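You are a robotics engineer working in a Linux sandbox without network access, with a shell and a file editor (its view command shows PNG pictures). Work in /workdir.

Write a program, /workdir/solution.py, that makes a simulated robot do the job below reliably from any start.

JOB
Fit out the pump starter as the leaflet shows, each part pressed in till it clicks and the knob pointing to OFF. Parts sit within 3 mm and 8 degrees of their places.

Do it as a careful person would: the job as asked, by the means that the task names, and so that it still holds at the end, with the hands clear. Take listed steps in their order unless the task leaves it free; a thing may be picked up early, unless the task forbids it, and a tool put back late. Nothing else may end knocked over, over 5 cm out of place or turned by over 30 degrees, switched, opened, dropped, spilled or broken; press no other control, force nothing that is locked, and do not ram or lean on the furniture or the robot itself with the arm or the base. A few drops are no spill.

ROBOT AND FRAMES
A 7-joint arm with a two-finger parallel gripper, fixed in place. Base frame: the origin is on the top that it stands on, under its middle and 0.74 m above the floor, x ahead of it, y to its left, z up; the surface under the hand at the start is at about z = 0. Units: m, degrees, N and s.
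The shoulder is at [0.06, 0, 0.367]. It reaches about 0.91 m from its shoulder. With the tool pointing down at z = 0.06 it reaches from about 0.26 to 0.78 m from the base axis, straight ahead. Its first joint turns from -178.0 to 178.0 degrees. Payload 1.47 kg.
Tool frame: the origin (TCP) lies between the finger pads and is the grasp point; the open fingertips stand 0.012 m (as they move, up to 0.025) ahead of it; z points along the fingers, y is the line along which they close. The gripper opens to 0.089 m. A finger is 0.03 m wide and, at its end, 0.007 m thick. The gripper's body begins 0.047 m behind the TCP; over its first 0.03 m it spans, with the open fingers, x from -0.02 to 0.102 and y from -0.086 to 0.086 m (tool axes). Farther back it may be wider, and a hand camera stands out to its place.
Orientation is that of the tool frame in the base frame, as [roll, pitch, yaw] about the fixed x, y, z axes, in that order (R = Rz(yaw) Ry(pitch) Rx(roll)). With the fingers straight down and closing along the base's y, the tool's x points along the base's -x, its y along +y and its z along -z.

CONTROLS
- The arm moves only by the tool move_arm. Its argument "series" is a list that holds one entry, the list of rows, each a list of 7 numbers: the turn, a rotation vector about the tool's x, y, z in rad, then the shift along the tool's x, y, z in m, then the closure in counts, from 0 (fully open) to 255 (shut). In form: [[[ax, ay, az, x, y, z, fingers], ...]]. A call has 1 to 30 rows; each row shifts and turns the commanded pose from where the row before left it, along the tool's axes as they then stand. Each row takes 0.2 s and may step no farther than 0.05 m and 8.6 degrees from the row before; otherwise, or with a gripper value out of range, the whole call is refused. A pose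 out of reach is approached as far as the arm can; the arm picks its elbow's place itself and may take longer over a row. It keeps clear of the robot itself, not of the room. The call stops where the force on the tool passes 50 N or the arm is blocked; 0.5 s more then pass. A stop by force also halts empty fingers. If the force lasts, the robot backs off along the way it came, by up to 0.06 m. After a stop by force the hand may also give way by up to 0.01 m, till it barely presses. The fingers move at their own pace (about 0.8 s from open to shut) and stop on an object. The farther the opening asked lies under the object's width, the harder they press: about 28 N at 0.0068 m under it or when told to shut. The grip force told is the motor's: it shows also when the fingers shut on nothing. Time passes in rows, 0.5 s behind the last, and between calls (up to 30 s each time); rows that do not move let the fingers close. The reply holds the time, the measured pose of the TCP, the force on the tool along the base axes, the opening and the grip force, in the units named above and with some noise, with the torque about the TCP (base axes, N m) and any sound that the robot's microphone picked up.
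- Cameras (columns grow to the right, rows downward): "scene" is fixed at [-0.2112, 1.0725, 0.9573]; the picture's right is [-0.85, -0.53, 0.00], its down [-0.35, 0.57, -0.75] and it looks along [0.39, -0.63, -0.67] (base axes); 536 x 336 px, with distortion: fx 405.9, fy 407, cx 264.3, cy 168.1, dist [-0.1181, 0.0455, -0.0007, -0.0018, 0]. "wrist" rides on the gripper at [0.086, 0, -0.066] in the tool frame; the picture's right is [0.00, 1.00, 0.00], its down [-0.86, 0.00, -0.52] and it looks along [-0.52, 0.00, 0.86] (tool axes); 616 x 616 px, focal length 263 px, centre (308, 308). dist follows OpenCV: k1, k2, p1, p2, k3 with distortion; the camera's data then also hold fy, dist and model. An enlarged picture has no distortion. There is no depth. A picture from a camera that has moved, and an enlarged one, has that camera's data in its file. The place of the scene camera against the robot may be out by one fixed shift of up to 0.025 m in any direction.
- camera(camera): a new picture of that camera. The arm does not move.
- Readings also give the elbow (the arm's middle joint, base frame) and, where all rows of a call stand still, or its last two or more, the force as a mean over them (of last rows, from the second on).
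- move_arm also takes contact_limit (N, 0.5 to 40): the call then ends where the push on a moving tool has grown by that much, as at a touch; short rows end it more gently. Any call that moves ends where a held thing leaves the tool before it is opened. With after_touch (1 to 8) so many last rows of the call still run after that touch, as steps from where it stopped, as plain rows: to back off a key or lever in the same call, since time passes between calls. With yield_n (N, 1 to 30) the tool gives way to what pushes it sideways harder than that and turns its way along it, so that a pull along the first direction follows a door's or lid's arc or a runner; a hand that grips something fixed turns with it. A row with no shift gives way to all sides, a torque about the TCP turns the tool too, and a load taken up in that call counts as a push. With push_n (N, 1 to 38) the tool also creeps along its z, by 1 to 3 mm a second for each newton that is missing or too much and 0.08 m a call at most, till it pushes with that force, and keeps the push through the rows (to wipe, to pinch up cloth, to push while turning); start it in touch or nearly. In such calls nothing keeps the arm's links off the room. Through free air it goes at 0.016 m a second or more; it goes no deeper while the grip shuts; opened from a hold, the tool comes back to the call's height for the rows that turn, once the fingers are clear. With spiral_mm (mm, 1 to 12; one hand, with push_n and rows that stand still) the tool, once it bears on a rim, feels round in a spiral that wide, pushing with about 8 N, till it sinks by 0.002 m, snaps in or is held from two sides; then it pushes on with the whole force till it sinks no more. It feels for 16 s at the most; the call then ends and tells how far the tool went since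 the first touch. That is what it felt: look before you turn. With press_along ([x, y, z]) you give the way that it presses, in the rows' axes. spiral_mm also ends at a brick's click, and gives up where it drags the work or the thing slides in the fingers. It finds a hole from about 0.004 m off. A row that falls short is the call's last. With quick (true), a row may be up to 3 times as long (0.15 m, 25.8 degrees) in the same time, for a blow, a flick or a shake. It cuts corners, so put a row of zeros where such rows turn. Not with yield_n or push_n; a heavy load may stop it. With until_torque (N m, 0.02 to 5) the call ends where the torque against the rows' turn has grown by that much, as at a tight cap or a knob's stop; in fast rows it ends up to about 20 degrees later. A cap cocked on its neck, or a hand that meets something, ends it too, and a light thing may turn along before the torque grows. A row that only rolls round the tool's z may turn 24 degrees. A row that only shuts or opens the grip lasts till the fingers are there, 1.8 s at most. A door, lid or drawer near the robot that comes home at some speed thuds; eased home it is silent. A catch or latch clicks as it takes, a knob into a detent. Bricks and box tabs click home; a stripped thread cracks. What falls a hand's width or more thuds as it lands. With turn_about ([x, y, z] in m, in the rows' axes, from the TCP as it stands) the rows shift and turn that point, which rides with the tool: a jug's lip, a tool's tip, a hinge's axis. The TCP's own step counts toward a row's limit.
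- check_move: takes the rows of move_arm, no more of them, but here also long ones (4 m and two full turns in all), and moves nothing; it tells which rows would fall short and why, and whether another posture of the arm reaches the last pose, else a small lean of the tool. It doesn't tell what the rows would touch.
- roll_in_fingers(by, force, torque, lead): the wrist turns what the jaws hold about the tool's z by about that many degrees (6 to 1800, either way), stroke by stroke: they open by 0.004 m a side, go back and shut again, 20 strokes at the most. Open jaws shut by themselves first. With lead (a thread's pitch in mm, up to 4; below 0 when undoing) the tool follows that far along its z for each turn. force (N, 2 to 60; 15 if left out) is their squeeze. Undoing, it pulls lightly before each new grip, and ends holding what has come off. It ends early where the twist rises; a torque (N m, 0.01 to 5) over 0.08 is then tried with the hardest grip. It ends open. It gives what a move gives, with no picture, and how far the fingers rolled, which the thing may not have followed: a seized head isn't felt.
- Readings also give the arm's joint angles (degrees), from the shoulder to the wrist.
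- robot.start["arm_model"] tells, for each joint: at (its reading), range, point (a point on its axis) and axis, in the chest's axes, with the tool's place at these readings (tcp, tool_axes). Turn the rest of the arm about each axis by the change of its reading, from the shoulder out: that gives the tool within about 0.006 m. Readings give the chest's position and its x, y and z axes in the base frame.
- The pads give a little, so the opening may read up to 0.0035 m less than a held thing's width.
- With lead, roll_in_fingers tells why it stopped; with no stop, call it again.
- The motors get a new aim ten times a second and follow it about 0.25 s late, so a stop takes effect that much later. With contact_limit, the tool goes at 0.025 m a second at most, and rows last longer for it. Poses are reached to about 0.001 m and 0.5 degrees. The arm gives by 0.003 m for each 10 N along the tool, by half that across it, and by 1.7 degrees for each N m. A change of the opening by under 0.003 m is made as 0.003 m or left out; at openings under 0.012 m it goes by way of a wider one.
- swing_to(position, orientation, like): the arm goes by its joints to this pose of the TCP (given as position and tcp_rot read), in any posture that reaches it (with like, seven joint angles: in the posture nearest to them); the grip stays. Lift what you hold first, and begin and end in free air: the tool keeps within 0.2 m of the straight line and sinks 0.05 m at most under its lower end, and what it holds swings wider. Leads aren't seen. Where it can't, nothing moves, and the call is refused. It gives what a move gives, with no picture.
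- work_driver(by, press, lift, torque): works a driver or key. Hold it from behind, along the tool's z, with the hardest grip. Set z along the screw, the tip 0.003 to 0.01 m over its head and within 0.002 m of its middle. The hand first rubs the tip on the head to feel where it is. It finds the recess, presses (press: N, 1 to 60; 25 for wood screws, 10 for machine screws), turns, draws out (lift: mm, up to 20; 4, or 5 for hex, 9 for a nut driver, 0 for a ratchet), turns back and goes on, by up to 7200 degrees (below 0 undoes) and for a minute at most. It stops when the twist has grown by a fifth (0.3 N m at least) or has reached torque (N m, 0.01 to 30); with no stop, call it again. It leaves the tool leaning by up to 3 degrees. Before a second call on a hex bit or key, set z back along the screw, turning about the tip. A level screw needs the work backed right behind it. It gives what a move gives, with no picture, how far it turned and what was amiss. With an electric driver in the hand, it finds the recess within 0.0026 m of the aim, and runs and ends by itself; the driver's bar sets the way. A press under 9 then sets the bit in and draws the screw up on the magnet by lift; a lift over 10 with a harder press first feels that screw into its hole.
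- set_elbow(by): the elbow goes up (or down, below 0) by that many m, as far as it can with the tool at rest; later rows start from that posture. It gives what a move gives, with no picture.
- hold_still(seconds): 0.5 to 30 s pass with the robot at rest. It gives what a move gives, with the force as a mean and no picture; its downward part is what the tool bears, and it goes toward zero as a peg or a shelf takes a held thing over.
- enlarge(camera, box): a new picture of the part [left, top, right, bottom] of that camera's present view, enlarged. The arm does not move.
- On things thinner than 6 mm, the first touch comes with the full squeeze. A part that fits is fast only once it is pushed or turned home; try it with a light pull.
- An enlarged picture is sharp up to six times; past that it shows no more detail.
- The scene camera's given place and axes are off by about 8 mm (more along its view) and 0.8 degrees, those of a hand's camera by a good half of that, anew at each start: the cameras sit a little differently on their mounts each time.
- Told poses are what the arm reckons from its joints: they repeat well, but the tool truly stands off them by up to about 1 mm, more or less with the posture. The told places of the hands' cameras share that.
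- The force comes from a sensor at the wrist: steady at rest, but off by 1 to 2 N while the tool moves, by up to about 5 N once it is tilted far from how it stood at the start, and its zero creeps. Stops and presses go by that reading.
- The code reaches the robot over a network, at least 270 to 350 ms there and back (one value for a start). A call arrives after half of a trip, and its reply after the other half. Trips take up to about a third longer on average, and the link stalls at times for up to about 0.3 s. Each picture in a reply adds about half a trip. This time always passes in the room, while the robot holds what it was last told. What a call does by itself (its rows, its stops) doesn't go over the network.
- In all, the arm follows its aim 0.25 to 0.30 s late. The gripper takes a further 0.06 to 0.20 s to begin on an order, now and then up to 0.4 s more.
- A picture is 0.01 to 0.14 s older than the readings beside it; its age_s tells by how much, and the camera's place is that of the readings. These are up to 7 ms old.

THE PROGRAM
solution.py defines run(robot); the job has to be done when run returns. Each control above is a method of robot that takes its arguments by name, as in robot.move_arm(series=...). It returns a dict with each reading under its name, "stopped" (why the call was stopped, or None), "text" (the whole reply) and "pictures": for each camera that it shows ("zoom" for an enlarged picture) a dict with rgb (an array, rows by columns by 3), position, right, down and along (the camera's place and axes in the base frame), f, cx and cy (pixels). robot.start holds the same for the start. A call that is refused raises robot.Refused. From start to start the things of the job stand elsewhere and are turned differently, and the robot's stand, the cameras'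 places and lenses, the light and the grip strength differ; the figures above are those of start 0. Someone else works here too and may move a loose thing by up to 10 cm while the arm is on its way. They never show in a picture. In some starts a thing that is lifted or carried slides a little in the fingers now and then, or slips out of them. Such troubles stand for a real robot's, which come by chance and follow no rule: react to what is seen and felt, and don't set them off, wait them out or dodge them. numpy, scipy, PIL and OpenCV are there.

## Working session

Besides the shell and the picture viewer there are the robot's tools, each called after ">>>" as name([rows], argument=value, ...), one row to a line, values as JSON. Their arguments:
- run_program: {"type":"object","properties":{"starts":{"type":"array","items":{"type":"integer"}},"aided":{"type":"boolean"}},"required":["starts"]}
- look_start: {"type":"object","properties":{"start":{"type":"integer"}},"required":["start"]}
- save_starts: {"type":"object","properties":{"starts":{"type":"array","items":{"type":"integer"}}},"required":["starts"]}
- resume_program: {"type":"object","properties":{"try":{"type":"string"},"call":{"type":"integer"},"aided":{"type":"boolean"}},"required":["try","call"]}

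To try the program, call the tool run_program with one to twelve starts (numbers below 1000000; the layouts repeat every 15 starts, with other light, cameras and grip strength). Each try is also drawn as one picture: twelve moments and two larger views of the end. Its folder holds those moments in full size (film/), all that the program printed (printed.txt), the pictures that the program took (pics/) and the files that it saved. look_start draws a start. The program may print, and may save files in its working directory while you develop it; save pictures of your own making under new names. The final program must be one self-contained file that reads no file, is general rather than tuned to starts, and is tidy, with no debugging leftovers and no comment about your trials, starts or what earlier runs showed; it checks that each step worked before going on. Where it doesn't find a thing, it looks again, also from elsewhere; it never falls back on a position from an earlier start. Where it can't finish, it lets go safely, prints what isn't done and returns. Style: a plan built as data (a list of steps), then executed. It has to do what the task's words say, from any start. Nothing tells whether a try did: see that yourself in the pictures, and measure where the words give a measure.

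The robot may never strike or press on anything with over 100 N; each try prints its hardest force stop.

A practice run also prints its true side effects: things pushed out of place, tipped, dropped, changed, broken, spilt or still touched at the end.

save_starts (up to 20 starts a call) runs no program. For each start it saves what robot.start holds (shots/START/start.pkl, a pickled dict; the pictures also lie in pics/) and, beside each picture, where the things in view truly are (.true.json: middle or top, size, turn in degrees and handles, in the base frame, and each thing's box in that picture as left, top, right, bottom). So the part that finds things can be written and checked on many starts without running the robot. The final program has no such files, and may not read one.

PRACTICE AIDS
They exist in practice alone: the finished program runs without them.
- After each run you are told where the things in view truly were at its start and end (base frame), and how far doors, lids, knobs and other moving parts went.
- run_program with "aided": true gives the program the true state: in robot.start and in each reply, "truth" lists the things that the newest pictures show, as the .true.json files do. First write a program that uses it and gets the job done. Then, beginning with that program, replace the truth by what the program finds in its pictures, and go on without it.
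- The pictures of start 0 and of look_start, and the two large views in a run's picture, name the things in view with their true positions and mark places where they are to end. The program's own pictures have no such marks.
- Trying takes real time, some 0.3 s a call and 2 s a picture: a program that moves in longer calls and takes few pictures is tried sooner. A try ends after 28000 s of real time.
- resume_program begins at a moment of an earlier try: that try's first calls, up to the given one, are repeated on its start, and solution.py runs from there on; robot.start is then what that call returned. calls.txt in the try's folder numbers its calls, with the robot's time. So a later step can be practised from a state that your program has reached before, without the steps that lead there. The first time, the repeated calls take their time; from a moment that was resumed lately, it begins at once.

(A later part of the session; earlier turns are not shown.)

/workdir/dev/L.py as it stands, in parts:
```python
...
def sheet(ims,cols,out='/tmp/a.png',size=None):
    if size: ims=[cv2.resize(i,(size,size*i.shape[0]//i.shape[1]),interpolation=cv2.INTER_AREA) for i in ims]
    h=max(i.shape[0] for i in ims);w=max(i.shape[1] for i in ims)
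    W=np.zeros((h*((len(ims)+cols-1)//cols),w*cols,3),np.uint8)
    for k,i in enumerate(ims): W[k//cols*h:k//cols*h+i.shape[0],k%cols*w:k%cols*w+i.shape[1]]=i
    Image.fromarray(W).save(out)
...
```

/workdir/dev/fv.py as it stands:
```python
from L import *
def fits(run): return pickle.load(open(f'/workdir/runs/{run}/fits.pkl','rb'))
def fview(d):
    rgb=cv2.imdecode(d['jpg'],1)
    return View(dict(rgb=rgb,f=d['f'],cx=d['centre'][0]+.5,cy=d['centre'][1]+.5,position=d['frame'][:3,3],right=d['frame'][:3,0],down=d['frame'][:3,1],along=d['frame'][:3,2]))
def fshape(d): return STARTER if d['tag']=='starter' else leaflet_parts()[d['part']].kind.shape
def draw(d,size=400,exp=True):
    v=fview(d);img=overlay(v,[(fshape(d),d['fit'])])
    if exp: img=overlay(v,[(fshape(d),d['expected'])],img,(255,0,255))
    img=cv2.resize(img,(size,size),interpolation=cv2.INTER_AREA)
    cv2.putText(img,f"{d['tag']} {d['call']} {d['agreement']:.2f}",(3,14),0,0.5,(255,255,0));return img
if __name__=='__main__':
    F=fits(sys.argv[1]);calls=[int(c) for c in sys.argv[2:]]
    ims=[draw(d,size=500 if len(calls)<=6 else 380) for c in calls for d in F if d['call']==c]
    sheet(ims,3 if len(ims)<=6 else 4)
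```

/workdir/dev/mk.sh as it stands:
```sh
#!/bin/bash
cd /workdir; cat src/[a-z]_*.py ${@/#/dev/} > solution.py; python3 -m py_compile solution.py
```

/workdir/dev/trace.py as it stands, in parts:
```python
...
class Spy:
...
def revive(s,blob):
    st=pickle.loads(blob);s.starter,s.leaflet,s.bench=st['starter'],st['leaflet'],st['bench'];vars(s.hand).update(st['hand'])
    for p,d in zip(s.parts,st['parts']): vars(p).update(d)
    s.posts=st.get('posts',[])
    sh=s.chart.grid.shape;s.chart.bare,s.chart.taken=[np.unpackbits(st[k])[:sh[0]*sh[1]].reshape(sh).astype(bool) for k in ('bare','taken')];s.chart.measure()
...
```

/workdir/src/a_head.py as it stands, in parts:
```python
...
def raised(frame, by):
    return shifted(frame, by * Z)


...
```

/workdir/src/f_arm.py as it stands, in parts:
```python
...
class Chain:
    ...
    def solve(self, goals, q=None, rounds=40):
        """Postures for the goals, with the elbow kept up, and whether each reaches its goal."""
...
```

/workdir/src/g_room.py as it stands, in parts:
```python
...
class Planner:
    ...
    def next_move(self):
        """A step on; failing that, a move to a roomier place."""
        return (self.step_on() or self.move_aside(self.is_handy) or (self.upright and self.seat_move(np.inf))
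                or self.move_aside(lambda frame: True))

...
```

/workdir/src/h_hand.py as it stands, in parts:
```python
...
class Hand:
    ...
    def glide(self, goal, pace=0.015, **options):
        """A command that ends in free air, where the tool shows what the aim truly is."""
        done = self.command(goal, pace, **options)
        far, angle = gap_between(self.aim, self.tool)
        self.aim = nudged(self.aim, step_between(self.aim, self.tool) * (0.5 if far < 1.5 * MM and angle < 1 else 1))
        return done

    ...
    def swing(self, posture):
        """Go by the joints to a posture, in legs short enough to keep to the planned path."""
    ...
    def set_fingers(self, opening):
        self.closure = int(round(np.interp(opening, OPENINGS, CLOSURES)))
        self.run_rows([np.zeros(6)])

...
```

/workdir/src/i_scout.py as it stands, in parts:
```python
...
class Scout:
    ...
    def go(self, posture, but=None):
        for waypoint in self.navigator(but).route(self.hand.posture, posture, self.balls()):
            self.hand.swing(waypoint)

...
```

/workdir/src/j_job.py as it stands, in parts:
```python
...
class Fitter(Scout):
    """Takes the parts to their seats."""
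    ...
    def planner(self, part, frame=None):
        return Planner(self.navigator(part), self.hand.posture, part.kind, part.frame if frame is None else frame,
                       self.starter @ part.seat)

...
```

```bash
cd /workdir/dev; export OMP_NUM_THREADS=1; python3 fv.py 018_start13 181 194 207 228 247 319; grep -h -B3 -- "-> none" ../runs/01[0-8]*/trace.txt | grep -- "-> none" | cut -c1-330 | grep -E ":4[0-9]" ; sed -n '150,400p' ../runs/018_start13/trace.txt | cut -c1-250 | tail -42
```

```text
     11.9:0 9.2:0 6.5:0 4.0:0 2.8:1 2.5:9(4) 2.5:11 2.4:15 2.4:20 2.3:23 2.3:28 2.3:30 2.3:36 2.3:38 2.3:42 2.3:44 2.3:43 2.3:45 -> none [-0.98 -0.21 2.79 -0.50 -1.40 0.01] F [-1.4 -0.6  3.1]
     11.7:0 9.0:0 6.5:0 4.1:-0 3.0:3 2.8:9(4) 2.7:12 2.6:18 2.6:20 2.5:24(4) 2.5:29 2.5:33(4) 2.1:37 2.1:41(4) 2.1:43 2.1:45 -> none [-0.88 -0.31 2.80 -0.11 -1.50 -0.19] F [-0.3 -0.1  0.5]
     12.2:0 9.0:0 6.7:0 4.1:0 2.7:2 2.5:8 2.4:14(4) 2.3:16 2.2:22(4) 2.2:25 2.2:30 2.2:33 2.1:39(5) 2.1:41 2.1:42 2.1:44 2.1:46 -> none [-0.58 -0.11 2.60 -0.30 -1.40 -0.09] F [-1.4 -0.8  2. ]
     12.2:0 9.8:0 6.3:0 4.0:0 2.8:2 2.7:8 2.5:13 2.5:17 2.4:22 2.4:25 2.4:28 2.4:33 2.3:36 2.3:42(5) 2.2:42 2.2:43 2.2:44 -> none [-0.18 -0.61 2.90 -0.40 -1.80 0.01] F [-0.4  0.7  1.6]
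     11.4:0 8.8:0 6.7:0 4.5:0 2.6:4 2.4:7 2.3:13(4) 2.3:16 2.2:21 2.2:24 2.1:30(4) 2.1:33(4) 2.1:38 2.2:41 2.2:42 2.1:45 -> none [-0.38 0.19 2.70 -0.30 -1.20 -0.09] F [-0.1  0.1  1.3]
     11.6:0 9.5:0 6.0:-0 4.2:0 2.6:4 2.5:8 2.4:13(5) 2.3:16 2.3:22(4) 2.2:24 2.2:30 2.2:34(5) 2.1:38 2.1:40 2.1:44(4) 2.1:42 2.1:46 -> none [-1.18 0.99 2.80 -0.31 -1.70 -0.09] F [-0.5  0.4  1.1]
     11.9:0 9.4:0 7.0:0 3.7:-0 2.5:2 2.3:7 2.2:13(4) 2.1:15 2.1:20(4) 2.0:25(4) 2.0:27 2.0:33(5) 2.0:36(4) 2.0:40 2.3:43 2.3:43 2.2:46 -> none [-0.68 0.89 2.90 -0.50 -1.60 0.02] F [-0.7 -0.2  1.2]
     8.8:0 6.3:1 5.9:5 5.1:9 4.6:11 2.7:12 2.0:16 2.0:22 2.0:25 1.9:31(4) 1.9:34 1.9:40 1.8:42 1.8:44 -> none [-0.44 -0.06 1.85 -0.59 -0.90 0.27] F [0.2 0.2 0.6]
     9.1:0 6.1:1 5.8:5 5.2:9 4.3:11 4.1:17 2.8:18 2.7:24 2.7:27 2.6:33 2.6:39(4) 2.6:42 2.6:40 2.6:43 2.6:44 2.6:48 -> none [0.10 -0.93 2.87 1.05 -0.92 0.10] F [-0.6  0.3  0. ]
     10.6:-0 7.4:-1 5.3:-1 3.4:0 3.3:7 3.3:12 3.2:19(5) 3.2:21 3.0:28(4) 3.0:32(5) 2.9:37(4) 2.9:40 2.7:45 -> none [-0.68 -0.02 3.20 0.37 -1.77 0.03] F [ 0.4 -0.4  2.7]
     10.1:-0 7.6:-1 5.0:-0 3.4:2 3.3:8 3.2:15(5) 3.2:18 3.1:24 3.0:27 3.0:31(4) 2.9:37 2.8:41(4) 2.7:44 -> none [-0.88 -0.22 3.10 0.01 -2.38 -0.16] F [-0.9  0.1  3.4]
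     10.4:-0 7.5:0 5.3:-0 3.3:0 3.2:8 3.2:12 3.1:18(4) 3.1:21 2.9:28(5) 2.8:31 2.8:37 2.6:41 2.6:45 -> none [-1.28 -0.02 2.80 0.15 -1.72 0.03] F [-0.2  0.  -0.5]
     10.4:0 8.0:0 5.0:0 3.3:1 3.2:8 3.2:12 3.1:18(5) 3.1:22 2.9:27 2.9:31 2.8:36(4) 2.8:41 2.8:42 2.7:47 -> none [-1.28 0.18 3.20 0.08 -1.85 -0.17] F [-0.3 -0.1  1.3]
     10.4:-0 7.7:0 5.5:0 3.1:2 3.1:8 3.0:15(5) 3.0:18 3.0:21 2.8:27(4) 2.7:31(5) 2.7:37(4) 2.8:40 2.8:44 2.8:43 2.8:45 -> none [-1.38 -0.02 3.20 -0.07 -2.09 -0.16] F [-0.5  0.1  0.8]
     10.3:-0 8.1:0 5.7:0 3.2:1 3.1:8 3.1:12 3.0:18 3.0:22 2.9:25 2.8:31(5) 2.8:35 2.7:41(4) 2.7:42 2.7:44 -> none [-1.18 -0.52 3.00 0.59 -1.81 -0.17] F [ 0.1 -0.3  0.7]
     10.2:1 7.6:0 5.6:0 3.2:3 3.1:9 3.1:13 3.0:18 3.0:22 2.8:28 2.7:32(4) 2.6:35 2.5:43(6) 2.5:43 2.5:45 -> none [-1.18 0.28 2.90 -0.30 -1.95 0.24] F [-0.1 -0.2  1. ]
     10.8:0 8.0:0 4.9:0 3.4:1 3.3:8 3.3:12 3.2:18 3.2:22 3.0:28(5) 3.0:31(4) 2.9:34 2.7:41 2.6:42 2.6:47 -> none [-0.78 -0.12 3.00 0.37 -1.77 0.23] F [-0.5  0.   3.3]
     9.4:-1 7.6:-1 5.2:-0 3.4:2 3.3:8 3.2:13 3.2:17 3.2:21 3.0:28(5) 2.9:30 2.9:37 2.7:41(4) 2.7:44 2.7:43 2.7:46 -> none [-1.38 -0.12 3.10 -0.06 -2.09 0.14] F [-0.9 -0.5  2.9]
     9.8:0 7.6:0 5.4:0 3.4:3 3.3:8 3.3:12 3.2:18 3.2:22 3.0:28(5) 3.0:31 2.9:35(4) 2.7:41 2.6:42 2.6:47 -> none [-0.88 -0.02 3.10 0.32 -1.99 -0.37] F [ 0.2 -0.4  0.7]
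     9.9:0 7.3:0 5.3:0 3.4:1 3.3:8 3.3:14(5) 3.2:18 3.2:22 3.0:28(5) 3.0:30 2.7:38(5) 2.7:41 2.6:44 2.6:43 2.6:46 -> none [-1.18 0.28 3.00 0.18 -2.23 -0.36] F [-0.9  0.1  3.5]
     10.1:-0 7.6:-0 5.3:0 3.3:0 3.3:8 3.3:11 3.2:18(5) 3.1:21 3.0:27(4) 2.9:31(4) 2.9:34 2.8:41(5) 2.7:42 2.7:45 -> none [-1.28 0.08 3.10 0.19 -1.92 -0.87] F [-0.1 -0.2  0.4]
     10.2:-0 8.2:0 5.2:0 3.2:1 3.1:8 3.1:12 3.0:18 3.0:22 2.8:28(5) 2.8:30 3.0:37(4) 3.0:41 2.9:43 2.9:43 2.9:46 -> none [-1.28 -0.02 2.80 0.40 -2.28 0.03] F [-0.5  0.2  1. ]
     10.4:0 8.0:0 5.4:0 3.2:1 3.1:8 3.1:12 3.0:18 3.0:22(4) 2.8:27 2.8:31(4) 2.9:37 2.9:40 2.8:44 2.8:43 2.8:46 -> none [-0.88 0.08 3.30 -0.13 -2.21 -0.06] F [-0.3 -0.4  0.6]
     10.0:-0 7.5:-0 5.2:-0 3.2:2 3.1:8 3.1:15(4) 3.0:18 3.0:23 2.8:27 2.8:31 2.9:37 2.9:41 2.8:44 -> none [-0.58 -0.92 3.00 0.17 -1.82 -0.07] F [0.2 0.3 0.8]
     10.0:0 6.9:0 4.6:-0 3.2:3 3.1:8 3.1:14(4) 3.0:17 3.0:24(5) 2.8:27 2.8:33 2.9:37 2.9:41 2.8:44 2.8:46 -> none [-0.68 -0.42 3.20 0.38 -2.18 0.13] F [ 0.  -0.1  0.5]
     10.4:-0 7.0:0 5.2:0 3.3:6 3.2:10 3.2:16 3.1:19 3.1:23 2.9:30(5) 2.9:33 2.8:38 2.7:43 2.6:44 -> none [-0.58 0.08 3.10 0.02 -1.65 -0.57] F [-0.6 -1.6  2.7]
     10.1:0 7.6:-0 5.6:-0 3.4:0 3.1:8 3.1:12(5) 3.1:17(5) 3.0:20 3.0:24 2.9:30 2.9:34 2.8:41(5) 2.8:41 2.7:45 -> none [-1.68 0.78 3.20 0.08 -2.26 -0.06] F [-0.4 -0.6  0.7]
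     10.3:0 8.1:0 5.6:0 3.1:3 3.1:8 3.0:13 3.0:18 2.9:22(4) 2.8:27 2.7:31 2.6:35 2.5:41(4) 2.5:42 2.5:45 -> none [-1.28 0.08 3.00 -0.07 -1.68 -0.06] F [ 0.  -0.5  0.7]
     10.2:0 6.7:0 4.6:0 3.2:3 3.2:10(4) 3.1:14 3.1:20(5) 3.0:23 2.9:26 2.8:33 2.8:37 2.7:43 2.6:45 -> none [-0.88 0.38 3.00 0.26 -1.38 -0.07] F [-1.  -0.2  3.4]
     10.1:0 7.6:-0 5.3:0 3.2:3 3.2:8 3.1:13 3.1:18(4) 3.1:20 2.9:27(5) 2.9:30 2.8:36(4) 2.8:41(4) 2.9:44 2.9:43 2.9:44 -> none [-1.18 -0.02 3.40 -0.04 -2.19 -0.16] F [-0.3  0.3  0.1]
     10.2:0 7.0:-0 4.9:-0 3.2:2 3.1:8 3.1:15(4) 3.0:18 3.0:24(4) 2.8:28(5) 2.8:32 2.7:37 2.8:41 2.7:45 -> none [-0.88 0.58 3.20 -0.14 -1.80 -0.06] F [-0.6  0.   3.6]
     9.6:0 7.2:-0 4.6:0 3.3:3 3.2:8 3.2:15(5) 3.1:18 3.0:24(4) 2.9:27 2.9:34(5) 2.8:38 2.8:40 2.8:45(4) -> none [-1.18 -0.12 3.20 0.10 -1.53 -0.07] F [-0.6 -0.1  3.4]
     10.2:1 7.6:0 5.2:0 3.1:1 3.1:8 3.0:12 3.0:18(5) 2.9:21 2.8:27 2.7:31 2.7:37 2.6:41(4) 2.7:42 2.7:46 -> none [-0.98 0.38 3.10 0.39 -2.18 0.73] F [0.1 0.  0.9]
     10.9:0 8.5:0 5.8:0 3.5:0 3.1:6 3.0:12 3.0:16(4) 3.0:22 2.9:25 2.8:30(5) 2.8:36(4) 2.7:39 2.6:46(5) -> none [-1.48 -0.02 3.00 0.03 -2.07 -0.26] F [-0.1 -0.4  1.1]
     10.2:-0 7.5:0 5.2:0 3.3:1 3.2:8 3.2:12 3.1:19(5) 3.1:22 2.9:27 2.9:31 2.8:37 2.9:41 2.8:44 2.8:43 2.8:46 -> none [-0.88 -0.22 3.20 0.20 -1.92 -0.07] F [-0.7 -0.2  3.4]
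     9.5:-0 7.1:-0 5.0:-0 3.3:2 3.2:8 3.2:13 3.1:17 3.1:24(5) 2.9:27(4) 2.9:30 2.8:37(4) 2.9:40 2.8:44 2.8:45 -> none [-0.58 -0.22 3.20 0.32 -1.99 -0.17] F [-1.3  0.1  3. ]
     10.6:-0 7.0:-0 5.4:-0 3.1:3 3.0:8 3.0:10 2.9:18(5) 2.9:21(4) 2.7:27(4) 2.7:30 2.6:37(5) 2.9:40 2.8:44 2.8:45 -> none [-1.08 0.28 3.20 0.08 -2.26 -0.16] F [-0.2  0.1  0.1]
     9.8:0 7.9:0 5.6:0 3.2:1 3.1:8 3.1:11 3.0:18(5) 3.0:21 2.8:28(6) 2.8:30 2.8:34 2.7:41(4) 2.7:41 2.8:47(4) -> none [-0.58 -0.22 3.30 0.03 -1.65 -0.07] F [0.2 0.  1.2]
     10.3:0 7.8:-0 5.5:-0 3.3:2 3.2:8 3.2:11 3.1:17(4) 3.1:21(4) 3.0:27(4) 2.9:30 2.9:37(4) 2.9:41(4) 2.8:44 2.8:43 2.8:44 -> none [-1.08 -0.22 3.20 0.04 -2.48 -0.16] F [-0.4  0.2  0.9]
     10.1:-0 7.7:0 4.5:0 3.3:3 3.2:8 3.2:14 3.1:18 3.0:25(5) 2.9:28 2.9:31 2.8:37(4) 2.8:42(5) 2.7:44 -> none [-0.88 -0.12 3.20 0.60 -1.50 -0.17] F [0.4 0.3 1.2]
     10.6:-0 8.2:0 5.1:-0 3.3:2 3.3:8 3.2:11 3.2:18(5) 3.1:21 3.0:27(4) 2.9:31(4) 2.9:37(4) 2.7:40 2.7:44 2.7:43 2.7:46 -> none [-0.28 -0.62 3.20 -0.15 -1.80 -0.46] F [-1.  -0.2  3.2]
     11.3:0 7.6:0 5.8:-0 3.6:0 3.5:5 3.4:12 3.4:16(4) 3.3:22(4) 3.3:26(5) 3.1:31 3.0:36(4) 3.0:39 2.9:45(4) -> none [-1.08 0.08 3.20 -0.40 -1.98 0.24] F [-0.4  0.1  0.8]
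     10.4:-0 7.1:0 5.4:0 3.3:4 3.2:7 3.1:15(5) 3.1:18 3.1:20 2.9:27(4) 2.9:31(5) 2.8:37 2.9:40 2.8:44 2.8:46 -> none [-0.98 0.18 3.30 -0.09 -1.99 -0.16] F [-0.6  0.2  0.2]
     10.2:-0 7.0:0 5.3:0 3.3:2 3.3:8 3.2:15(4) 3.2:18 3.0:24(4) 3.0:27 2.9:31 3.0:37 2.9:41(4) 2.9:44 2.9:43 2.9:46 -> none [-0.58 0.28 3.30 0.05 -2.16 -0.46] F [-0.8  0.2  3.3]
     10.1:1 7.5:0 4.6:0 3.2:3 3.2:8 3.1:14 3.1:18 3.0:25(5) 2.9:27 2.8:32 2.8:38(4) 2.8:42(4) 2.7:45 -> none [-0.88 0.48 3.20 -0.35 -2.17 0.14] F [-0.7  0.2  1.3]
     10.4:-0 8.1:-0 5.3:-0 3.2:1 3.1:8 3.1:12 3.0:18 3.0:22 2.8:28(5) 2.8:31(4) 2.7:34 2.8:41 2.8:42 2.7:47 -> none [-1.18 0.08 3.10 0.03 -1.65 -0.17] F [ 0.3 -0.1  0.6]
     10.0:0 7.3:0 4.5:0 3.2:2 3.2:8 3.1:15(5) 3.1:18 2.9:24(5) 2.9:27 2.8:30 2.8:37 2.7:41 2.7:45(4) -> none [-1.08 -0.22 3.10 0.54 -1.62 0.33] F [-1.   0.3  3.6]
     10.2:0 7.8:0 5.4:0 3.1:1 3.1:8 3.0:12 3.0:18 2.9:22 2.8:29(5) 2.7:31 2.8:37 2.7:41 2.7:43 2.7:44 2.7:46 -> none [-0.38 -0.22 3.10 0.18 -2.23 -0.06] F [-1.3  0.6  3.1]
     10.6:0 7.8:0 5.5:0 3.3:0 3.3:8 3.2:12 3.2:19(5) 3.1:21 3.0:27 2.9:31(4) 2.9:37 2.8:41 2.8:44 2.8:43 2.8:45 -> none [-0.48 0.18 3.20 0.16 -2.14 -0.06] F [-0.9  0.   3.3]
     10.1:0 7.4:-0 5.4:-0 3.2:1 3.1:8 3.1:15(5) 3.0:17 3.0:23 2.8:27(4) 2.8:30 2.7:36 2.7:41(4) 2.6:44 2.6:43 2.6:44 2.6:47 -> none [-1.08 0.18 3.00 0.20 -2.64 0.34] F [-1.6 -0.1  3.1]
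     9.6:-0 7.4:-0 5.4:-0 3.3:2 3.2:11 3.2:15 3.1:22(5) 3.1:24 2.9:27 2.9:34(4) 2.8:38(4) 2.8:44(4) 2.8:43 2.7:44 2.7:46 -> none [-0.98 -0.02 3.20 -0.09 -2.41 -0.16] F [0.  0.6 3.7]
     10.1:0 8.4:-0 5.8:0 3.2:1 3.2:8 3.1:12 3.1:18 3.0:22 2.9:25(4) 2.8:31(4) 2.7:34 2.6:42(5) 2.6:42 2.6:44 2.5:45 -> none [-1.28 -0.22 3.00 0.09 -2.26 0.24] F [-1.   0.2  3. ]
     11.1:0 8.7:-0 6.2:-0 3.8:-0 3.3:5 3.4:12 3.4:15 3.3:18 3.3:25(5) 3.1:28 3.1:35(4) 3.0:38 2.7:44(4) -> none [1.12 -0.12 3.50 0.03 -1.65 0.13] F [-0.5  0.   0.4]
     10.2:-0 8.0:0 5.3:-0 3.2:1 3.2:8 3.1:12(4) 3.0:17 3.0:21 2.9:27 2.8:31(4) 2.7:34 2.8:41(5) 2.8:41 2.7:45 -> none [-0.68 -0.02 3.20 -0.19 -2.43 -0.46] F [-0.6  0.1  1.2]
     9.9:0 7.6:-0 5.1:-0 3.3:2 3.3:8 3.2:14(4) 3.2:17 3.1:24(5) 3.0:27 2.9:30 2.9:37(4) 2.8:41 2.7:44 2.7:43 2.7:46 -> none [-1.38 0.08 3.20 -0.11 -1.90 0.04] F [ 0.  -0.3  0.3]
     10.5:-0 7.9:-0 5.1:0 3.2:2 3.1:8 3.1:12(4) 3.0:18 3.0:21 2.8:27(4) 2.8:31(5) 2.7:35 2.8:40 2.7:44 -> none [-1.08 0.08 3.20 -0.02 -1.87 -0.16] F [-0.4 -0.1  0.5]
     19.8:0 17.1:-0 14.7:-0 11.9:0 9.8:0 7.0:0 5.0:0 2.1:0 -0.4:0 -0.4:7 -0.4:11 -0.5:16(4) -0.5:19 -0.5:25 -0.5:28(4) -0.5:33 -0.5:36 -0.6:42(5) -0.5:42 -0.6:44 -0.5:43 -0.5:45 -> none [0.22 0.58 -0.30 -1.60 -0.20 0.41] F [-1.3  1.3  4.2]
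 move #851 bench -40>50 w14 skew0 c1.5 from [ 0.47 -0.37] to [ 0.53 -0.37]
  confirm #855 a0.98 s1.00 [-0.06 1.24 -0.40 0.10 0.21 0.00]
  first #859 a0.90 s0.68 a0 0.90 w13.9 [-0.81 0.25 0.60 -0.29 -0.02 0.24]
  hold #865 a0.94 s0.68 a0 0.94 w13.9 same
 move #870 SEAT 25>25 w51 skew0 c2.9 from [ 0.53 -0.37] to [ 0.36 -0.29]
  confirm #877 a0.92 s0.88 [-0.41 0.32 -0.50 0.11 -0.19 -0.29]
  first #881 a0.97 s0.79 a0 0.97 w50.8 [0.15 -0.25 0.02 -0.03 0.00 0.13]
  hold #887 a0.92 s0.79 a0 0.92 w50.8 same
  hold #890 a0.95 s0.79 a0 0.95 w50.8 same
  starter #891 a0.87 s0.37 [-0.17 -0.27 -0.13 0.01 -0.00 0.03]
  press #892 from [0.32 -0.05 10.65 -0.13 0.01 -0.01]
     8.2:0 6.5:2 5.7:5 5.2:9 4.1:12 4.0:19 1.7:17 1.6:23 1.6:28 1.5:35* -> CLICK [-0.58 -0.25 1.65 -0.04 -0.69 -0.25] F [ 1.7 -1.7  0.3]
  inspect #906 a1.00 s0.77 [0.02 -0.07 1.17 0.67 0.00 0.12]
== second fuse call 925
 move #928 SEAT 0>-0 w51 skew0 c1.4 from [ 0.53 -0.3 ] to [ 0.33 -0.29]
  confirm #932 a0.95 s0.90 [-0.05 0.25 -0.73 0.00 -0.17 -0.20]
  first #936 a0.98 s0.74 a0 0.98 w50.8 [1.36 -0.27 0.16 0.11 0.00 0.42]
  DROP #943
  SETBACK #943 fit the second fuse dropped for practice
  LOSE second fuse #945 [ 0.27 -0.28  0.09]
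   #953 POSTURE [-63.   1.  -0. 131.   6.  55. -91.] [-49.6, 0.5, -14.3, 130.8, 6.5, 55.2, -91.6]
   #954 POSTURE [ -69.    3.    0.  130.   10.   54. -135.] [-52.6, 3.0, -16.7, 129.7, 10.8, 54.4, -136.0]
  CHANGE #966 [  0.34 -28.79  17.36]
  TUMBLED a0.78 s0.73 up [0. 1. 0.] 2s
 move #966 bench -0>0 w51 skew38 c3.4 from [ 0.27 -0.29] to [ 0.39 -0.16]
  confirm #971 a0.96 s0.65 [-0.50 0.06 -0.06 -0.02 -0.00 0.41]
  first #975 a0.96 s0.57 a0 0.96 w52.8 [-0.71 1.32 -0.08 -0.44 -0.03 -36.30]
   #976 t1526 move_arm stops so far: 1, the hardest at 70 N / stopped in row 4: the force on the tool passed its limit at 70 N (the readings are from after the stop); the commanded pose is now the measured one F [-0.3, -0.8, 1.5]
  SETBACK #976 fit the second fuse it did not come up freely
   #977 t1528 hold_still stops so far: 1, the hardest at 70 N F [1.1, -0.6, 0.6]
   #978 t1530 swing_to stops so far: 2, the hardest at 124 N / stopped: the force on the tool passed its limit at 124 N (the readings are from after the stop); the commanded pose is now the measured one F [0.2, 4.1, 14.3]
  SETBACK #978 free the hand the arm stopped on its way (the force on the tool passed its limit at 124 N (the readings are from after the stop); the commanded pose is now the measured one)
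   #979 t1531 hold_still stops so far: 2, the hardest at 124 N F [0.7, 3.5, 16.3]
   #980 t1533 swing_to stops so far: 3, the hardest at 124 N / stopped: the force on the tool passed its limit at 62 N (the readings are from after the stop); the commanded pose is now the measured one F [0.5, -1.5, -1.7]
  SETBACK #980 free the hand the arm stopped on its way (the force on the tool passed its limit at 62 N (the readings are from after the stop); the commanded pose is now the measured one)
   #981 t1535 hold_still stops so far: 3, the hardest at 124 N F [3.4, -0.7, -1.5]
   #982 t1536 swing_to stops so far: 4, the hardest at 124 N / stopped: the force on the tool passed its limit at 59 N (the readings are from after the stop); the commanded pose is now the measured one F [2.3, 1.5, 0.3]
  SETBACK #982 free the hand the arm stopped on its way (the force on the tool passed its limit at 59 N (the readings are from after the stop); the commanded pose is now the measured one)
   #983 t1538 move_arm stops so far: 4, the hardest at 124 N / stopped in row 1: FORCE F [2.7, 1.9, 1.3]
   #984 t1539 move_arm stops so far: 4, the hardest at 124 N F [0.1, 0.7, 0.1]
   #985 t1543 move_arm stops so far: 4, the hardest at 124 N F [0.0, 0.5, 0.0]
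END undone ['fit the second fuse', 'fit the blue link plug', 'fit the yellow link plug', 'fit the red link plug', 'lay the knob ready', 'fit the cover', 'fit the knob, pointing to OFF', 'take the hand clear'] calls 985 t 1543.2
```

View /tmp/a.png

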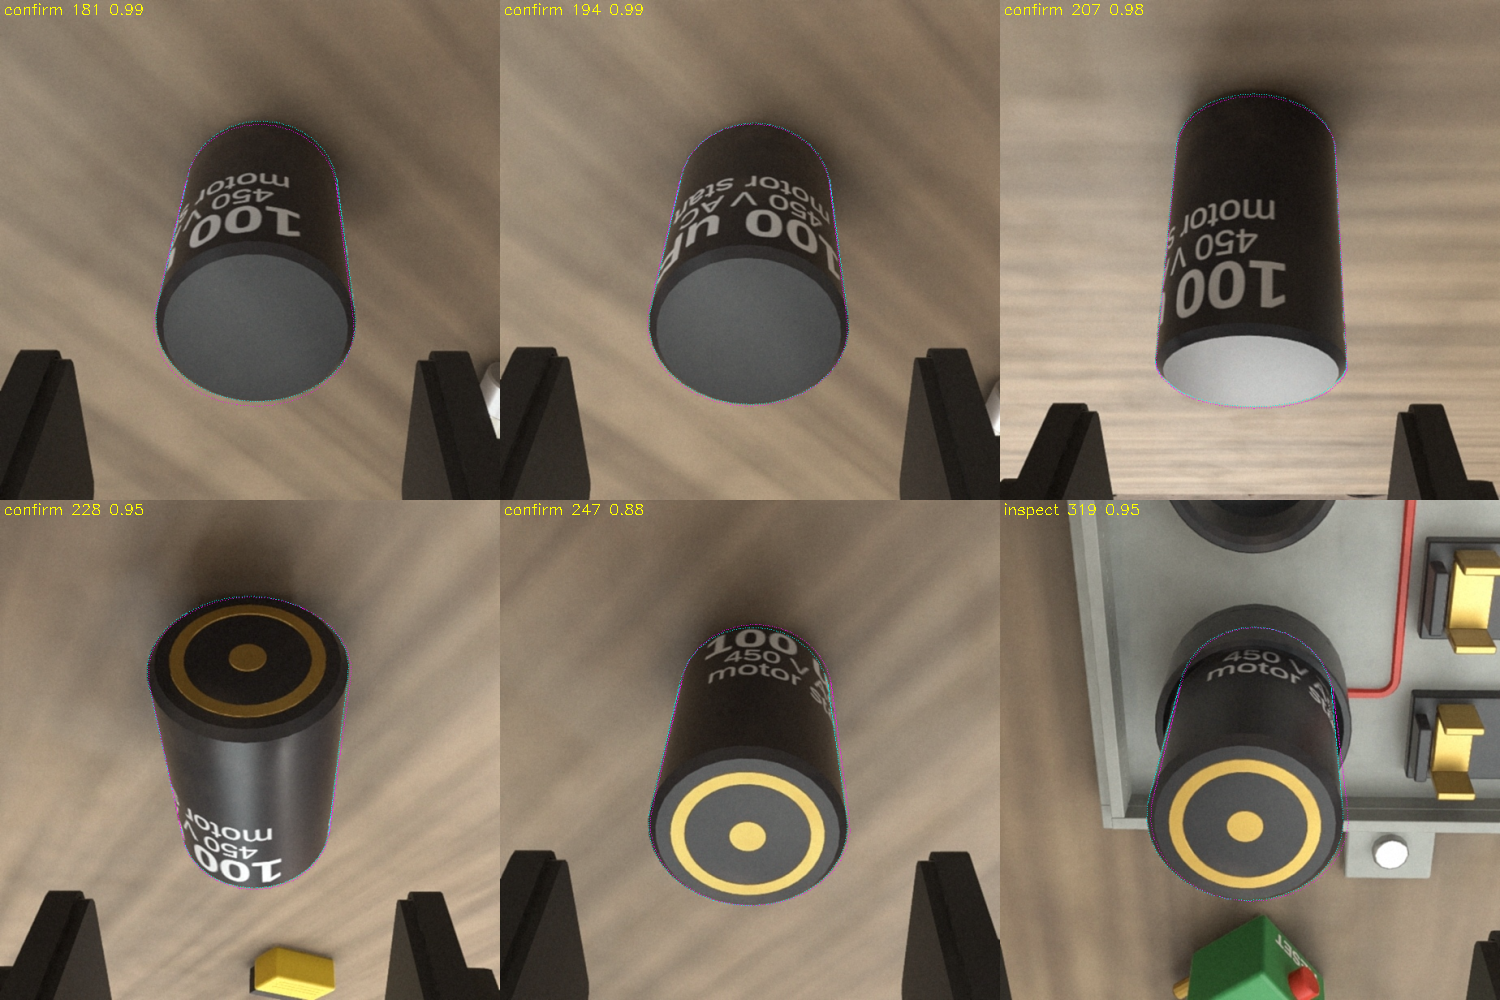

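```bash
cd /workdir/runs; grep -n -A14 "== overload" 018_start11/trace.txt | cut -c1-200; ls 018_start11 018_start11/pics | head -20; ls 018_start11/pics | wc -l
```

```text
92:== overload trip call 488
93- move #492 bench 21>24 w32 skew24 c3.5 from [ 0.8  -0.33] to [ 0.68 -0.05]
94-  confirm #495 a1.00 s0.81 [0.19 0.45 -0.27 0.37 0.19 0.34]
95-  first #499 a1.00 s0.78 a0 1.00 w36.4 [-0.39 -0.77 3.10 21.77 0.30 6.62]
96-  hold #502 a1.00 s0.78 a0 1.00 w36.4 same
97-  hold #506 a1.00 s0.78 a0 1.00 w36.4 same
98- move #511 bench -20>70 w32 skew0 c2.3 from [ 0.66 -0.04] to [ 0.68 -0.03]
99-  confirm #516 a1.00 s1.00 [-0.59 -0.39 -0.90 -0.26 0.03 -0.65]
100-  first #520 a0.99 s0.52 a0 0.99 w32.0 [-0.35 0.28 0.30 0.12 0.06 -0.19]
101-  hold #526 a1.00 s0.52 a0 1.00 w32.0 same
102- move #531 SEAT 0>-0 w26 skew0 c0.8 from [ 0.68 -0.03] to [ 0.39 -0.31]
103-  LOSE overload trip #537 [ 0.68 -0.03  0.  ]
104-  confirm #537 a0.00 s1.00 [0.00 0.00 0.00 0.00 0.00 0.00]
105-  SETBACK #537 fit the overload trip it is not where it was
106-  CHANGE #553 [ -69.76 -121.31  114.86]
018_start11:
calls.txt
check.pkl
film
film.png
first.pkl
fits.pkl
pics
printed.txt
solution.py
stray.pkl
trace.txt

018_start11/pics:
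000_scene.json
000_scene.png
000_wrist.json
000_wrist.png
002_wrist.json
002_wrist.png
504
```

```bash
cd /workdir/dev; export OMP_NUM_THREADS=1; sed -n '536,575p' ../runs/018_start11/calls.txt | cut -c1-110 | grep -E "camera|enlarge"; ls ../runs/018_start11/pics | grep png | awk -F_ '$1>=537 && $1<=570' | tr '\n' ' '
cat > t20.py <<'E'
from L import *
run=sys.argv[1];a,b=map(int,sys.argv[2:4])
fs=[f for f in sorted(glob.glob(f'/workdir/runs/{run}/pics/*.png')) if a<=int(f.split('/')[-1].split('_')[0])<=b]
ims=[]
for f in fs[:12]:
    i=cv2.resize(np.array(Image.open(f).convert('RGB')),(370,370),interpolation=cv2.INTER_AREA);cv2.putText(i,f.split('/')[-1],(3,14),0,.5,(255,255,0));ims.append(i)
sheet(ims,4)
E
python3 t20.py 018_start11 537 560
```

```text
537 851.3 s enlarge
539 853.7 s camera
540 854.6 s enlarge
545 862.9 s enlarge
549 868.9 s enlarge
553 875.0 s enlarge
555 880.0 s camera
556 880.8 s enlarge
558 883.3 s camera
559 884.2 s enlarge
561 887.4 s camera
562 888.4 s enlarge
564 891.9 s camera
565 892.7 s enlarge
568 898.4 s camera
569 899.4 s enlarge
572 904.8 s camera
574 908.6 s camera
537_zoom.png 541_zoom.png 544_wrist.png 545_zoom.png 548_zoom.png 553_zoom.png 556_zoom.png 560_zoom.png 570_zoom.png 
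```

View /tmp/a.png

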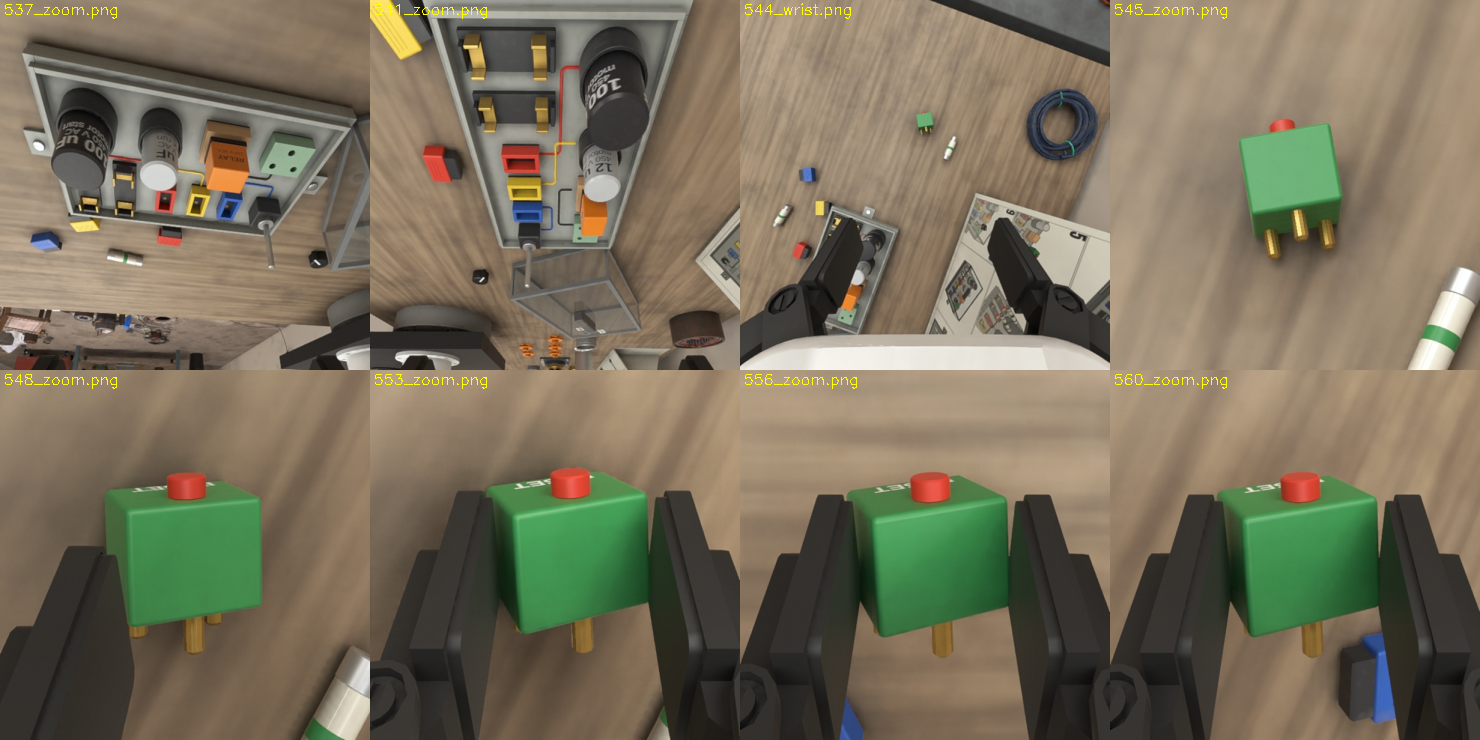

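```bash
cd /workdir/dev; export OMP_NUM_THREADS=1; python3 t20.py 018_start11 595 645
```

```text
(no output)
```

View /tmp/a.png

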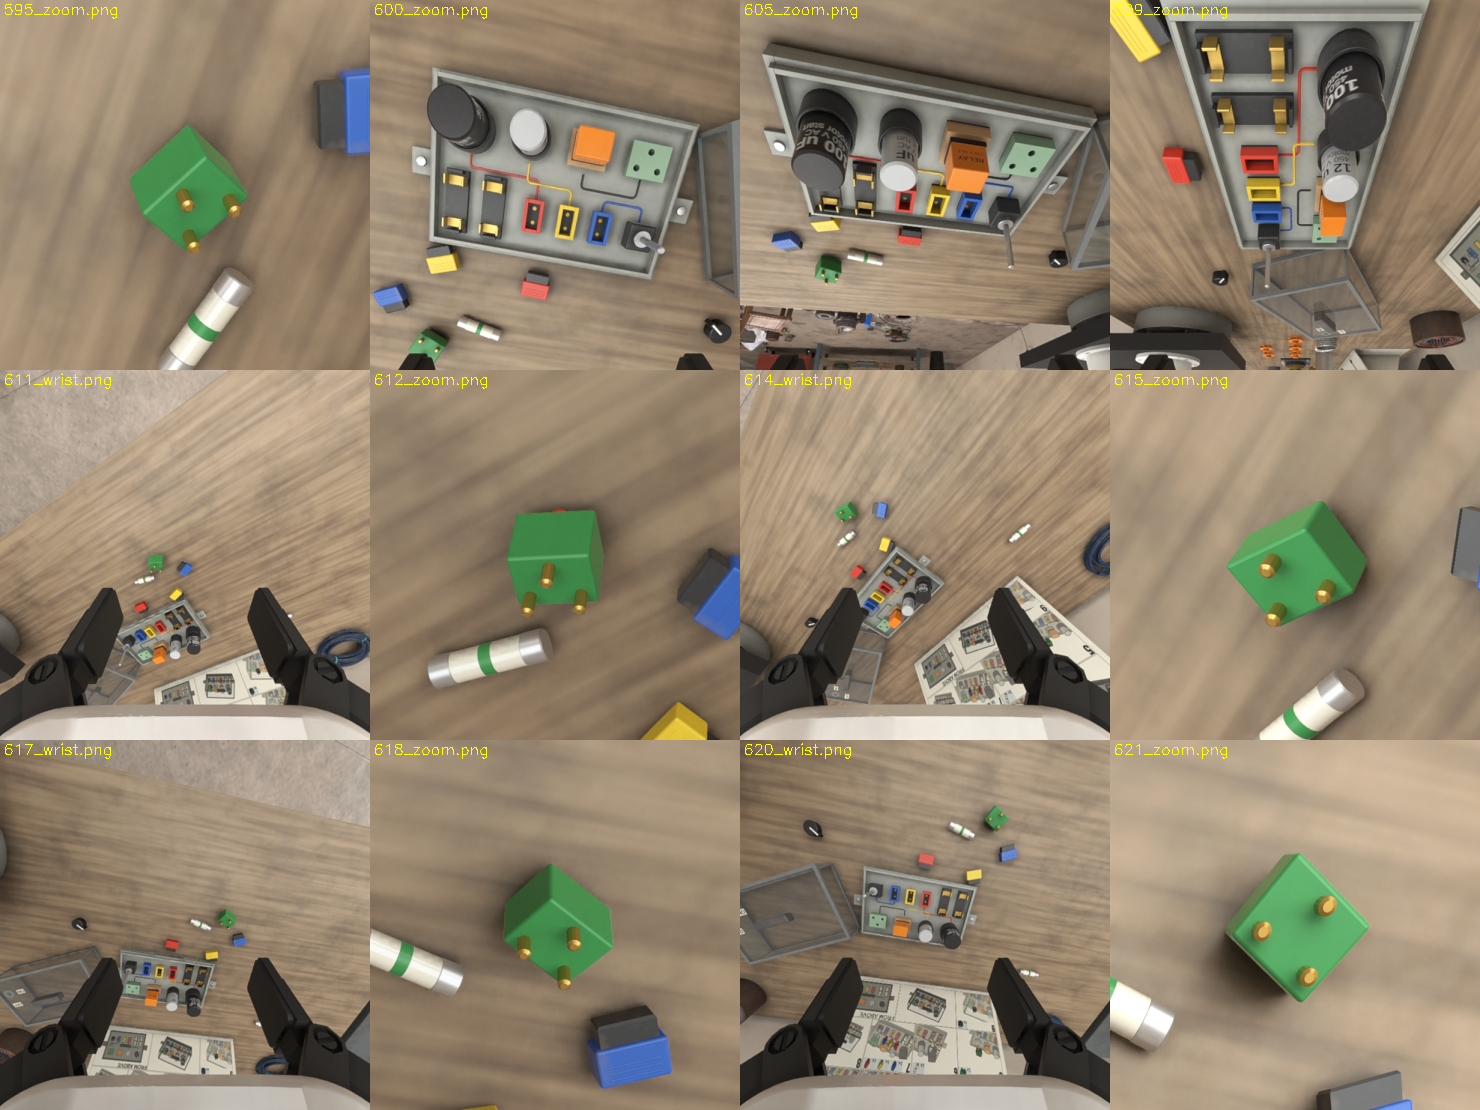

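```bash
cd /workdir/dev; export OMP_NUM_THREADS=1; sed -n '520,539p' ../runs/018_start11/calls.txt | cut -c1-150; python3 t20.py 018_start11 570 596; ls ../runs/018_start11/film | head -20
```

```text
520 818.7 s enlarge
521 821.1 s move_arm
522 823.0 s swing_to
523 824.9 s swing_to
524 827.0 s swing_to
525 829.1 s swing_to
526 829.6 s enlarge
527 831.8 s move_arm
528 833.9 s move_arm
529 836.9 s move_arm
530 838.4 s move_arm
531 840.6 s move_arm
532 842.9 s move_arm
533 844.5 s swing_to
534 846.6 s swing_to
535 848.7 s swing_to
536 850.8 s swing_to
537 851.3 s enlarge
538 853.4 s swing_to
539 853.7 s camera
00_0s.png
01_48s.png
02_83s.png
03_136s.png
04_213s.png
05_327s.png
06_456s.png
07_630s.png
08_779s.png
09_960s.png
10_1122s.png
11_1325s.png
```

View /tmp/a.png

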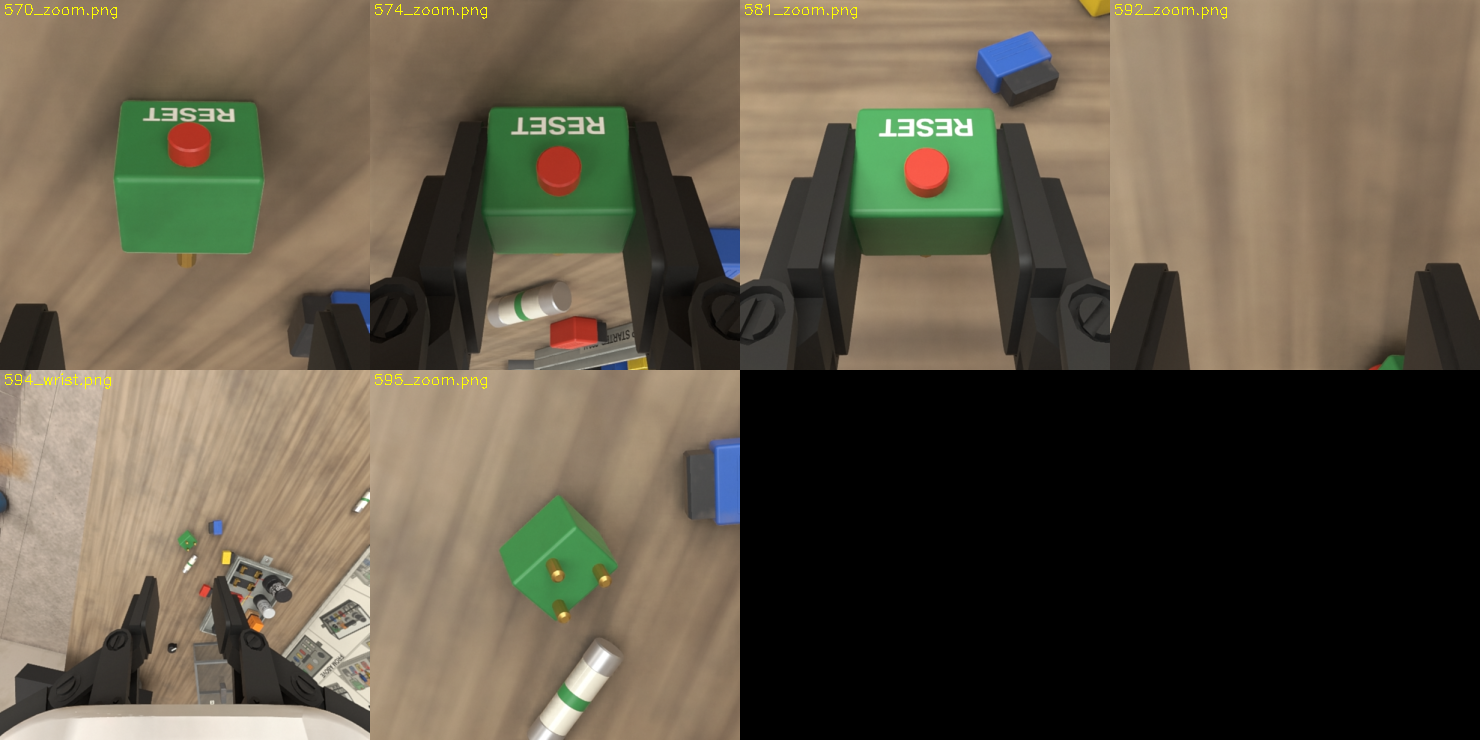

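```bash
cd /workdir/dev; cat > e10.py <<'E'
def run(robot):
    first=pickle.load(open('/workdir/runs/018_start11/first.pkl','rb'));spy=Spy(robot);spy.start=first;spy.n=Spy.calls=531
    s=Fitter(spy);revive(s,[c for c in pickle.load(open('/workdir/runs/018_start11/check.pkl','rb')) if c[0]==531][-1][2]);s.hand.call('hold_still',seconds=0.5)
    def show():
        t=robot.camera(camera='scene').get('truth');t2=robot.camera(camera='wrist').get('truth')
        t=[*(t['things'] if isinstance(t,dict) else t),*(t2['things'] if isinstance(t2,dict) else t2)]
        print(s.hand.tool[:3,3],np.degrees(s.hand.posture).round(),[{k:v for k,v in x.items() if k in('centre','turn','yaw')} for x in t if 'trip' in x['name']][:1])
    show();part=s.parts[3];move=s.planner(part).next_move();s.hand.set_fingers(move.grip.pick.opening);show()
    old=s.hand.call
    def call(c,**k):
        old(c,**k);show()
    s.hand.call=call
    s.go(move.grip.pick.posture)
E
./mk.sh trace.py e10.py
```

```text
(no output)
```

>>> resume_program(try="018_start11", call=531, aided=true)

```text
start 11: the program ran to its end; ended at 859 s after 18 calls; force stops 0; side effects: none; picture: runs/019_start11/film.png
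truly, at the start (base frame, m): black start capacitor middle [0.698, -0.341, 0.018], turned 27.0 degrees; silver run capacitor middle [0.798, -0.196, 0.014], turned -100.0 degrees; orange plug-in relay middle [0.717, -0.232, 0.011], turned 18.0 degrees; green overload trip middle [0.822, -0.32, 0.013], turned 120.0 degrees; cartridge fuse middle [0.531, -0.098, 0.007], turned -104.0 degrees; cartridge fuse middle [0.792, -0.389, 0.007], turned 87.0 degrees; red link plug middle [0.473, -0.165, 0.007], turned -93.0 degrees; yellow link plug middle [0.578, -0.177, 0.007], turned -71.0 degrees; blue link plug middle [0.632, -0.119, 0.007], turned 115.0 degrees; clear starter cover middle [0.206, -0.322, 0.04], turned -155.0 degrees; black pointer knob middle [0.252, -0.147, 0.008], turned -125.0 degrees
truly, at the end (base frame, m): black start capacitor middle [0.554, -0.306, 0.04], turned -20.0 degrees; silver run capacitor middle [0.498, -0.306, 0.037], turned 129.0 degrees; orange plug-in relay middle [0.445, -0.306, 0.034], turned 180.0 degrees; green overload trip middle [0.585, -0.071, 0.019], turned 153.0 degrees; cartridge fuse middle [0.792, -0.389, 0.007], turned 87.0 degrees; red link plug middle [0.473, -0.165, 0.007], turned -93.0 degrees; yellow link plug middle [0.578, -0.177, 0.007], turned -71.0 degrees; blue link plug middle [0.632, -0.119, 0.007], turned 115.0 degrees; clear starter cover middle [0.206, -0.322, 0.04], turned -155.0 degrees; black pointer knob middle [0.252, -0.147, 0.008], turned -125.0 degrees
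[ 0.68 -0.02  0.08] [ 24.  75. -10.  60. -54.  85. 135.] [{'centre': [0.676, -0.033, 0.021], 'yaw': 0.0}]
[ 0.68 -0.02  0.08] [ 24.  75. -10.  60. -54.  85. 135.] [{'centre': [0.676, -0.033, 0.021], 'yaw': 0.0}]
[ 0.64 -0.01  0.17] [ 25.  54.  -7.  82. -57.  86. 138.] [{'centre': [0.676, -0.033, 0.021], 'yaw': 0.0}]
[ 0.62 -0.02  0.1 ] [ 16.  52.  -6.  84. -37.  72.  90.] [{'centre': [0.676, -0.033, 0.021], 'yaw': 0.0}]
[ 0.63 -0.02  0.08] [  7.  49.  -3.  87. -18.  58.  43.] [{'centre': [0.676, -0.033, 0.021], 'yaw': 0.0}]
[ 0.68 -0.03  0.09] [-3. 46.  0. 90. -0. 44. -3.] [{'centre': [0.585, -0.071, 0.019], 'yaw': 153.0}]
```

```bash
cd /workdir/dev; python3 - <<'E'
s=open('e10.py').read()
s=s.replace("    s.go(move.grip.pick.posture)\n","""    h=s.hand;h.glide(raised(h.tool,.15),.03)
    q,ok=h.chain.solve([raised(move.grip.pick.hover,.15)],move.grip.pick.posture);h.swing(q[0])
    for z in (.11,.07,.04,.02,0): h.glide(raised(move.grip.pick.hover,z))
""").replace("print(s.hand.tool[:3,3],np.degrees(s.hand.posture).round(),","print(s.hand.tool[:3,3],")
open('e10.py','w').write(s)
E
./mk.sh trace.py e10.py
```

```text
(no output)
```

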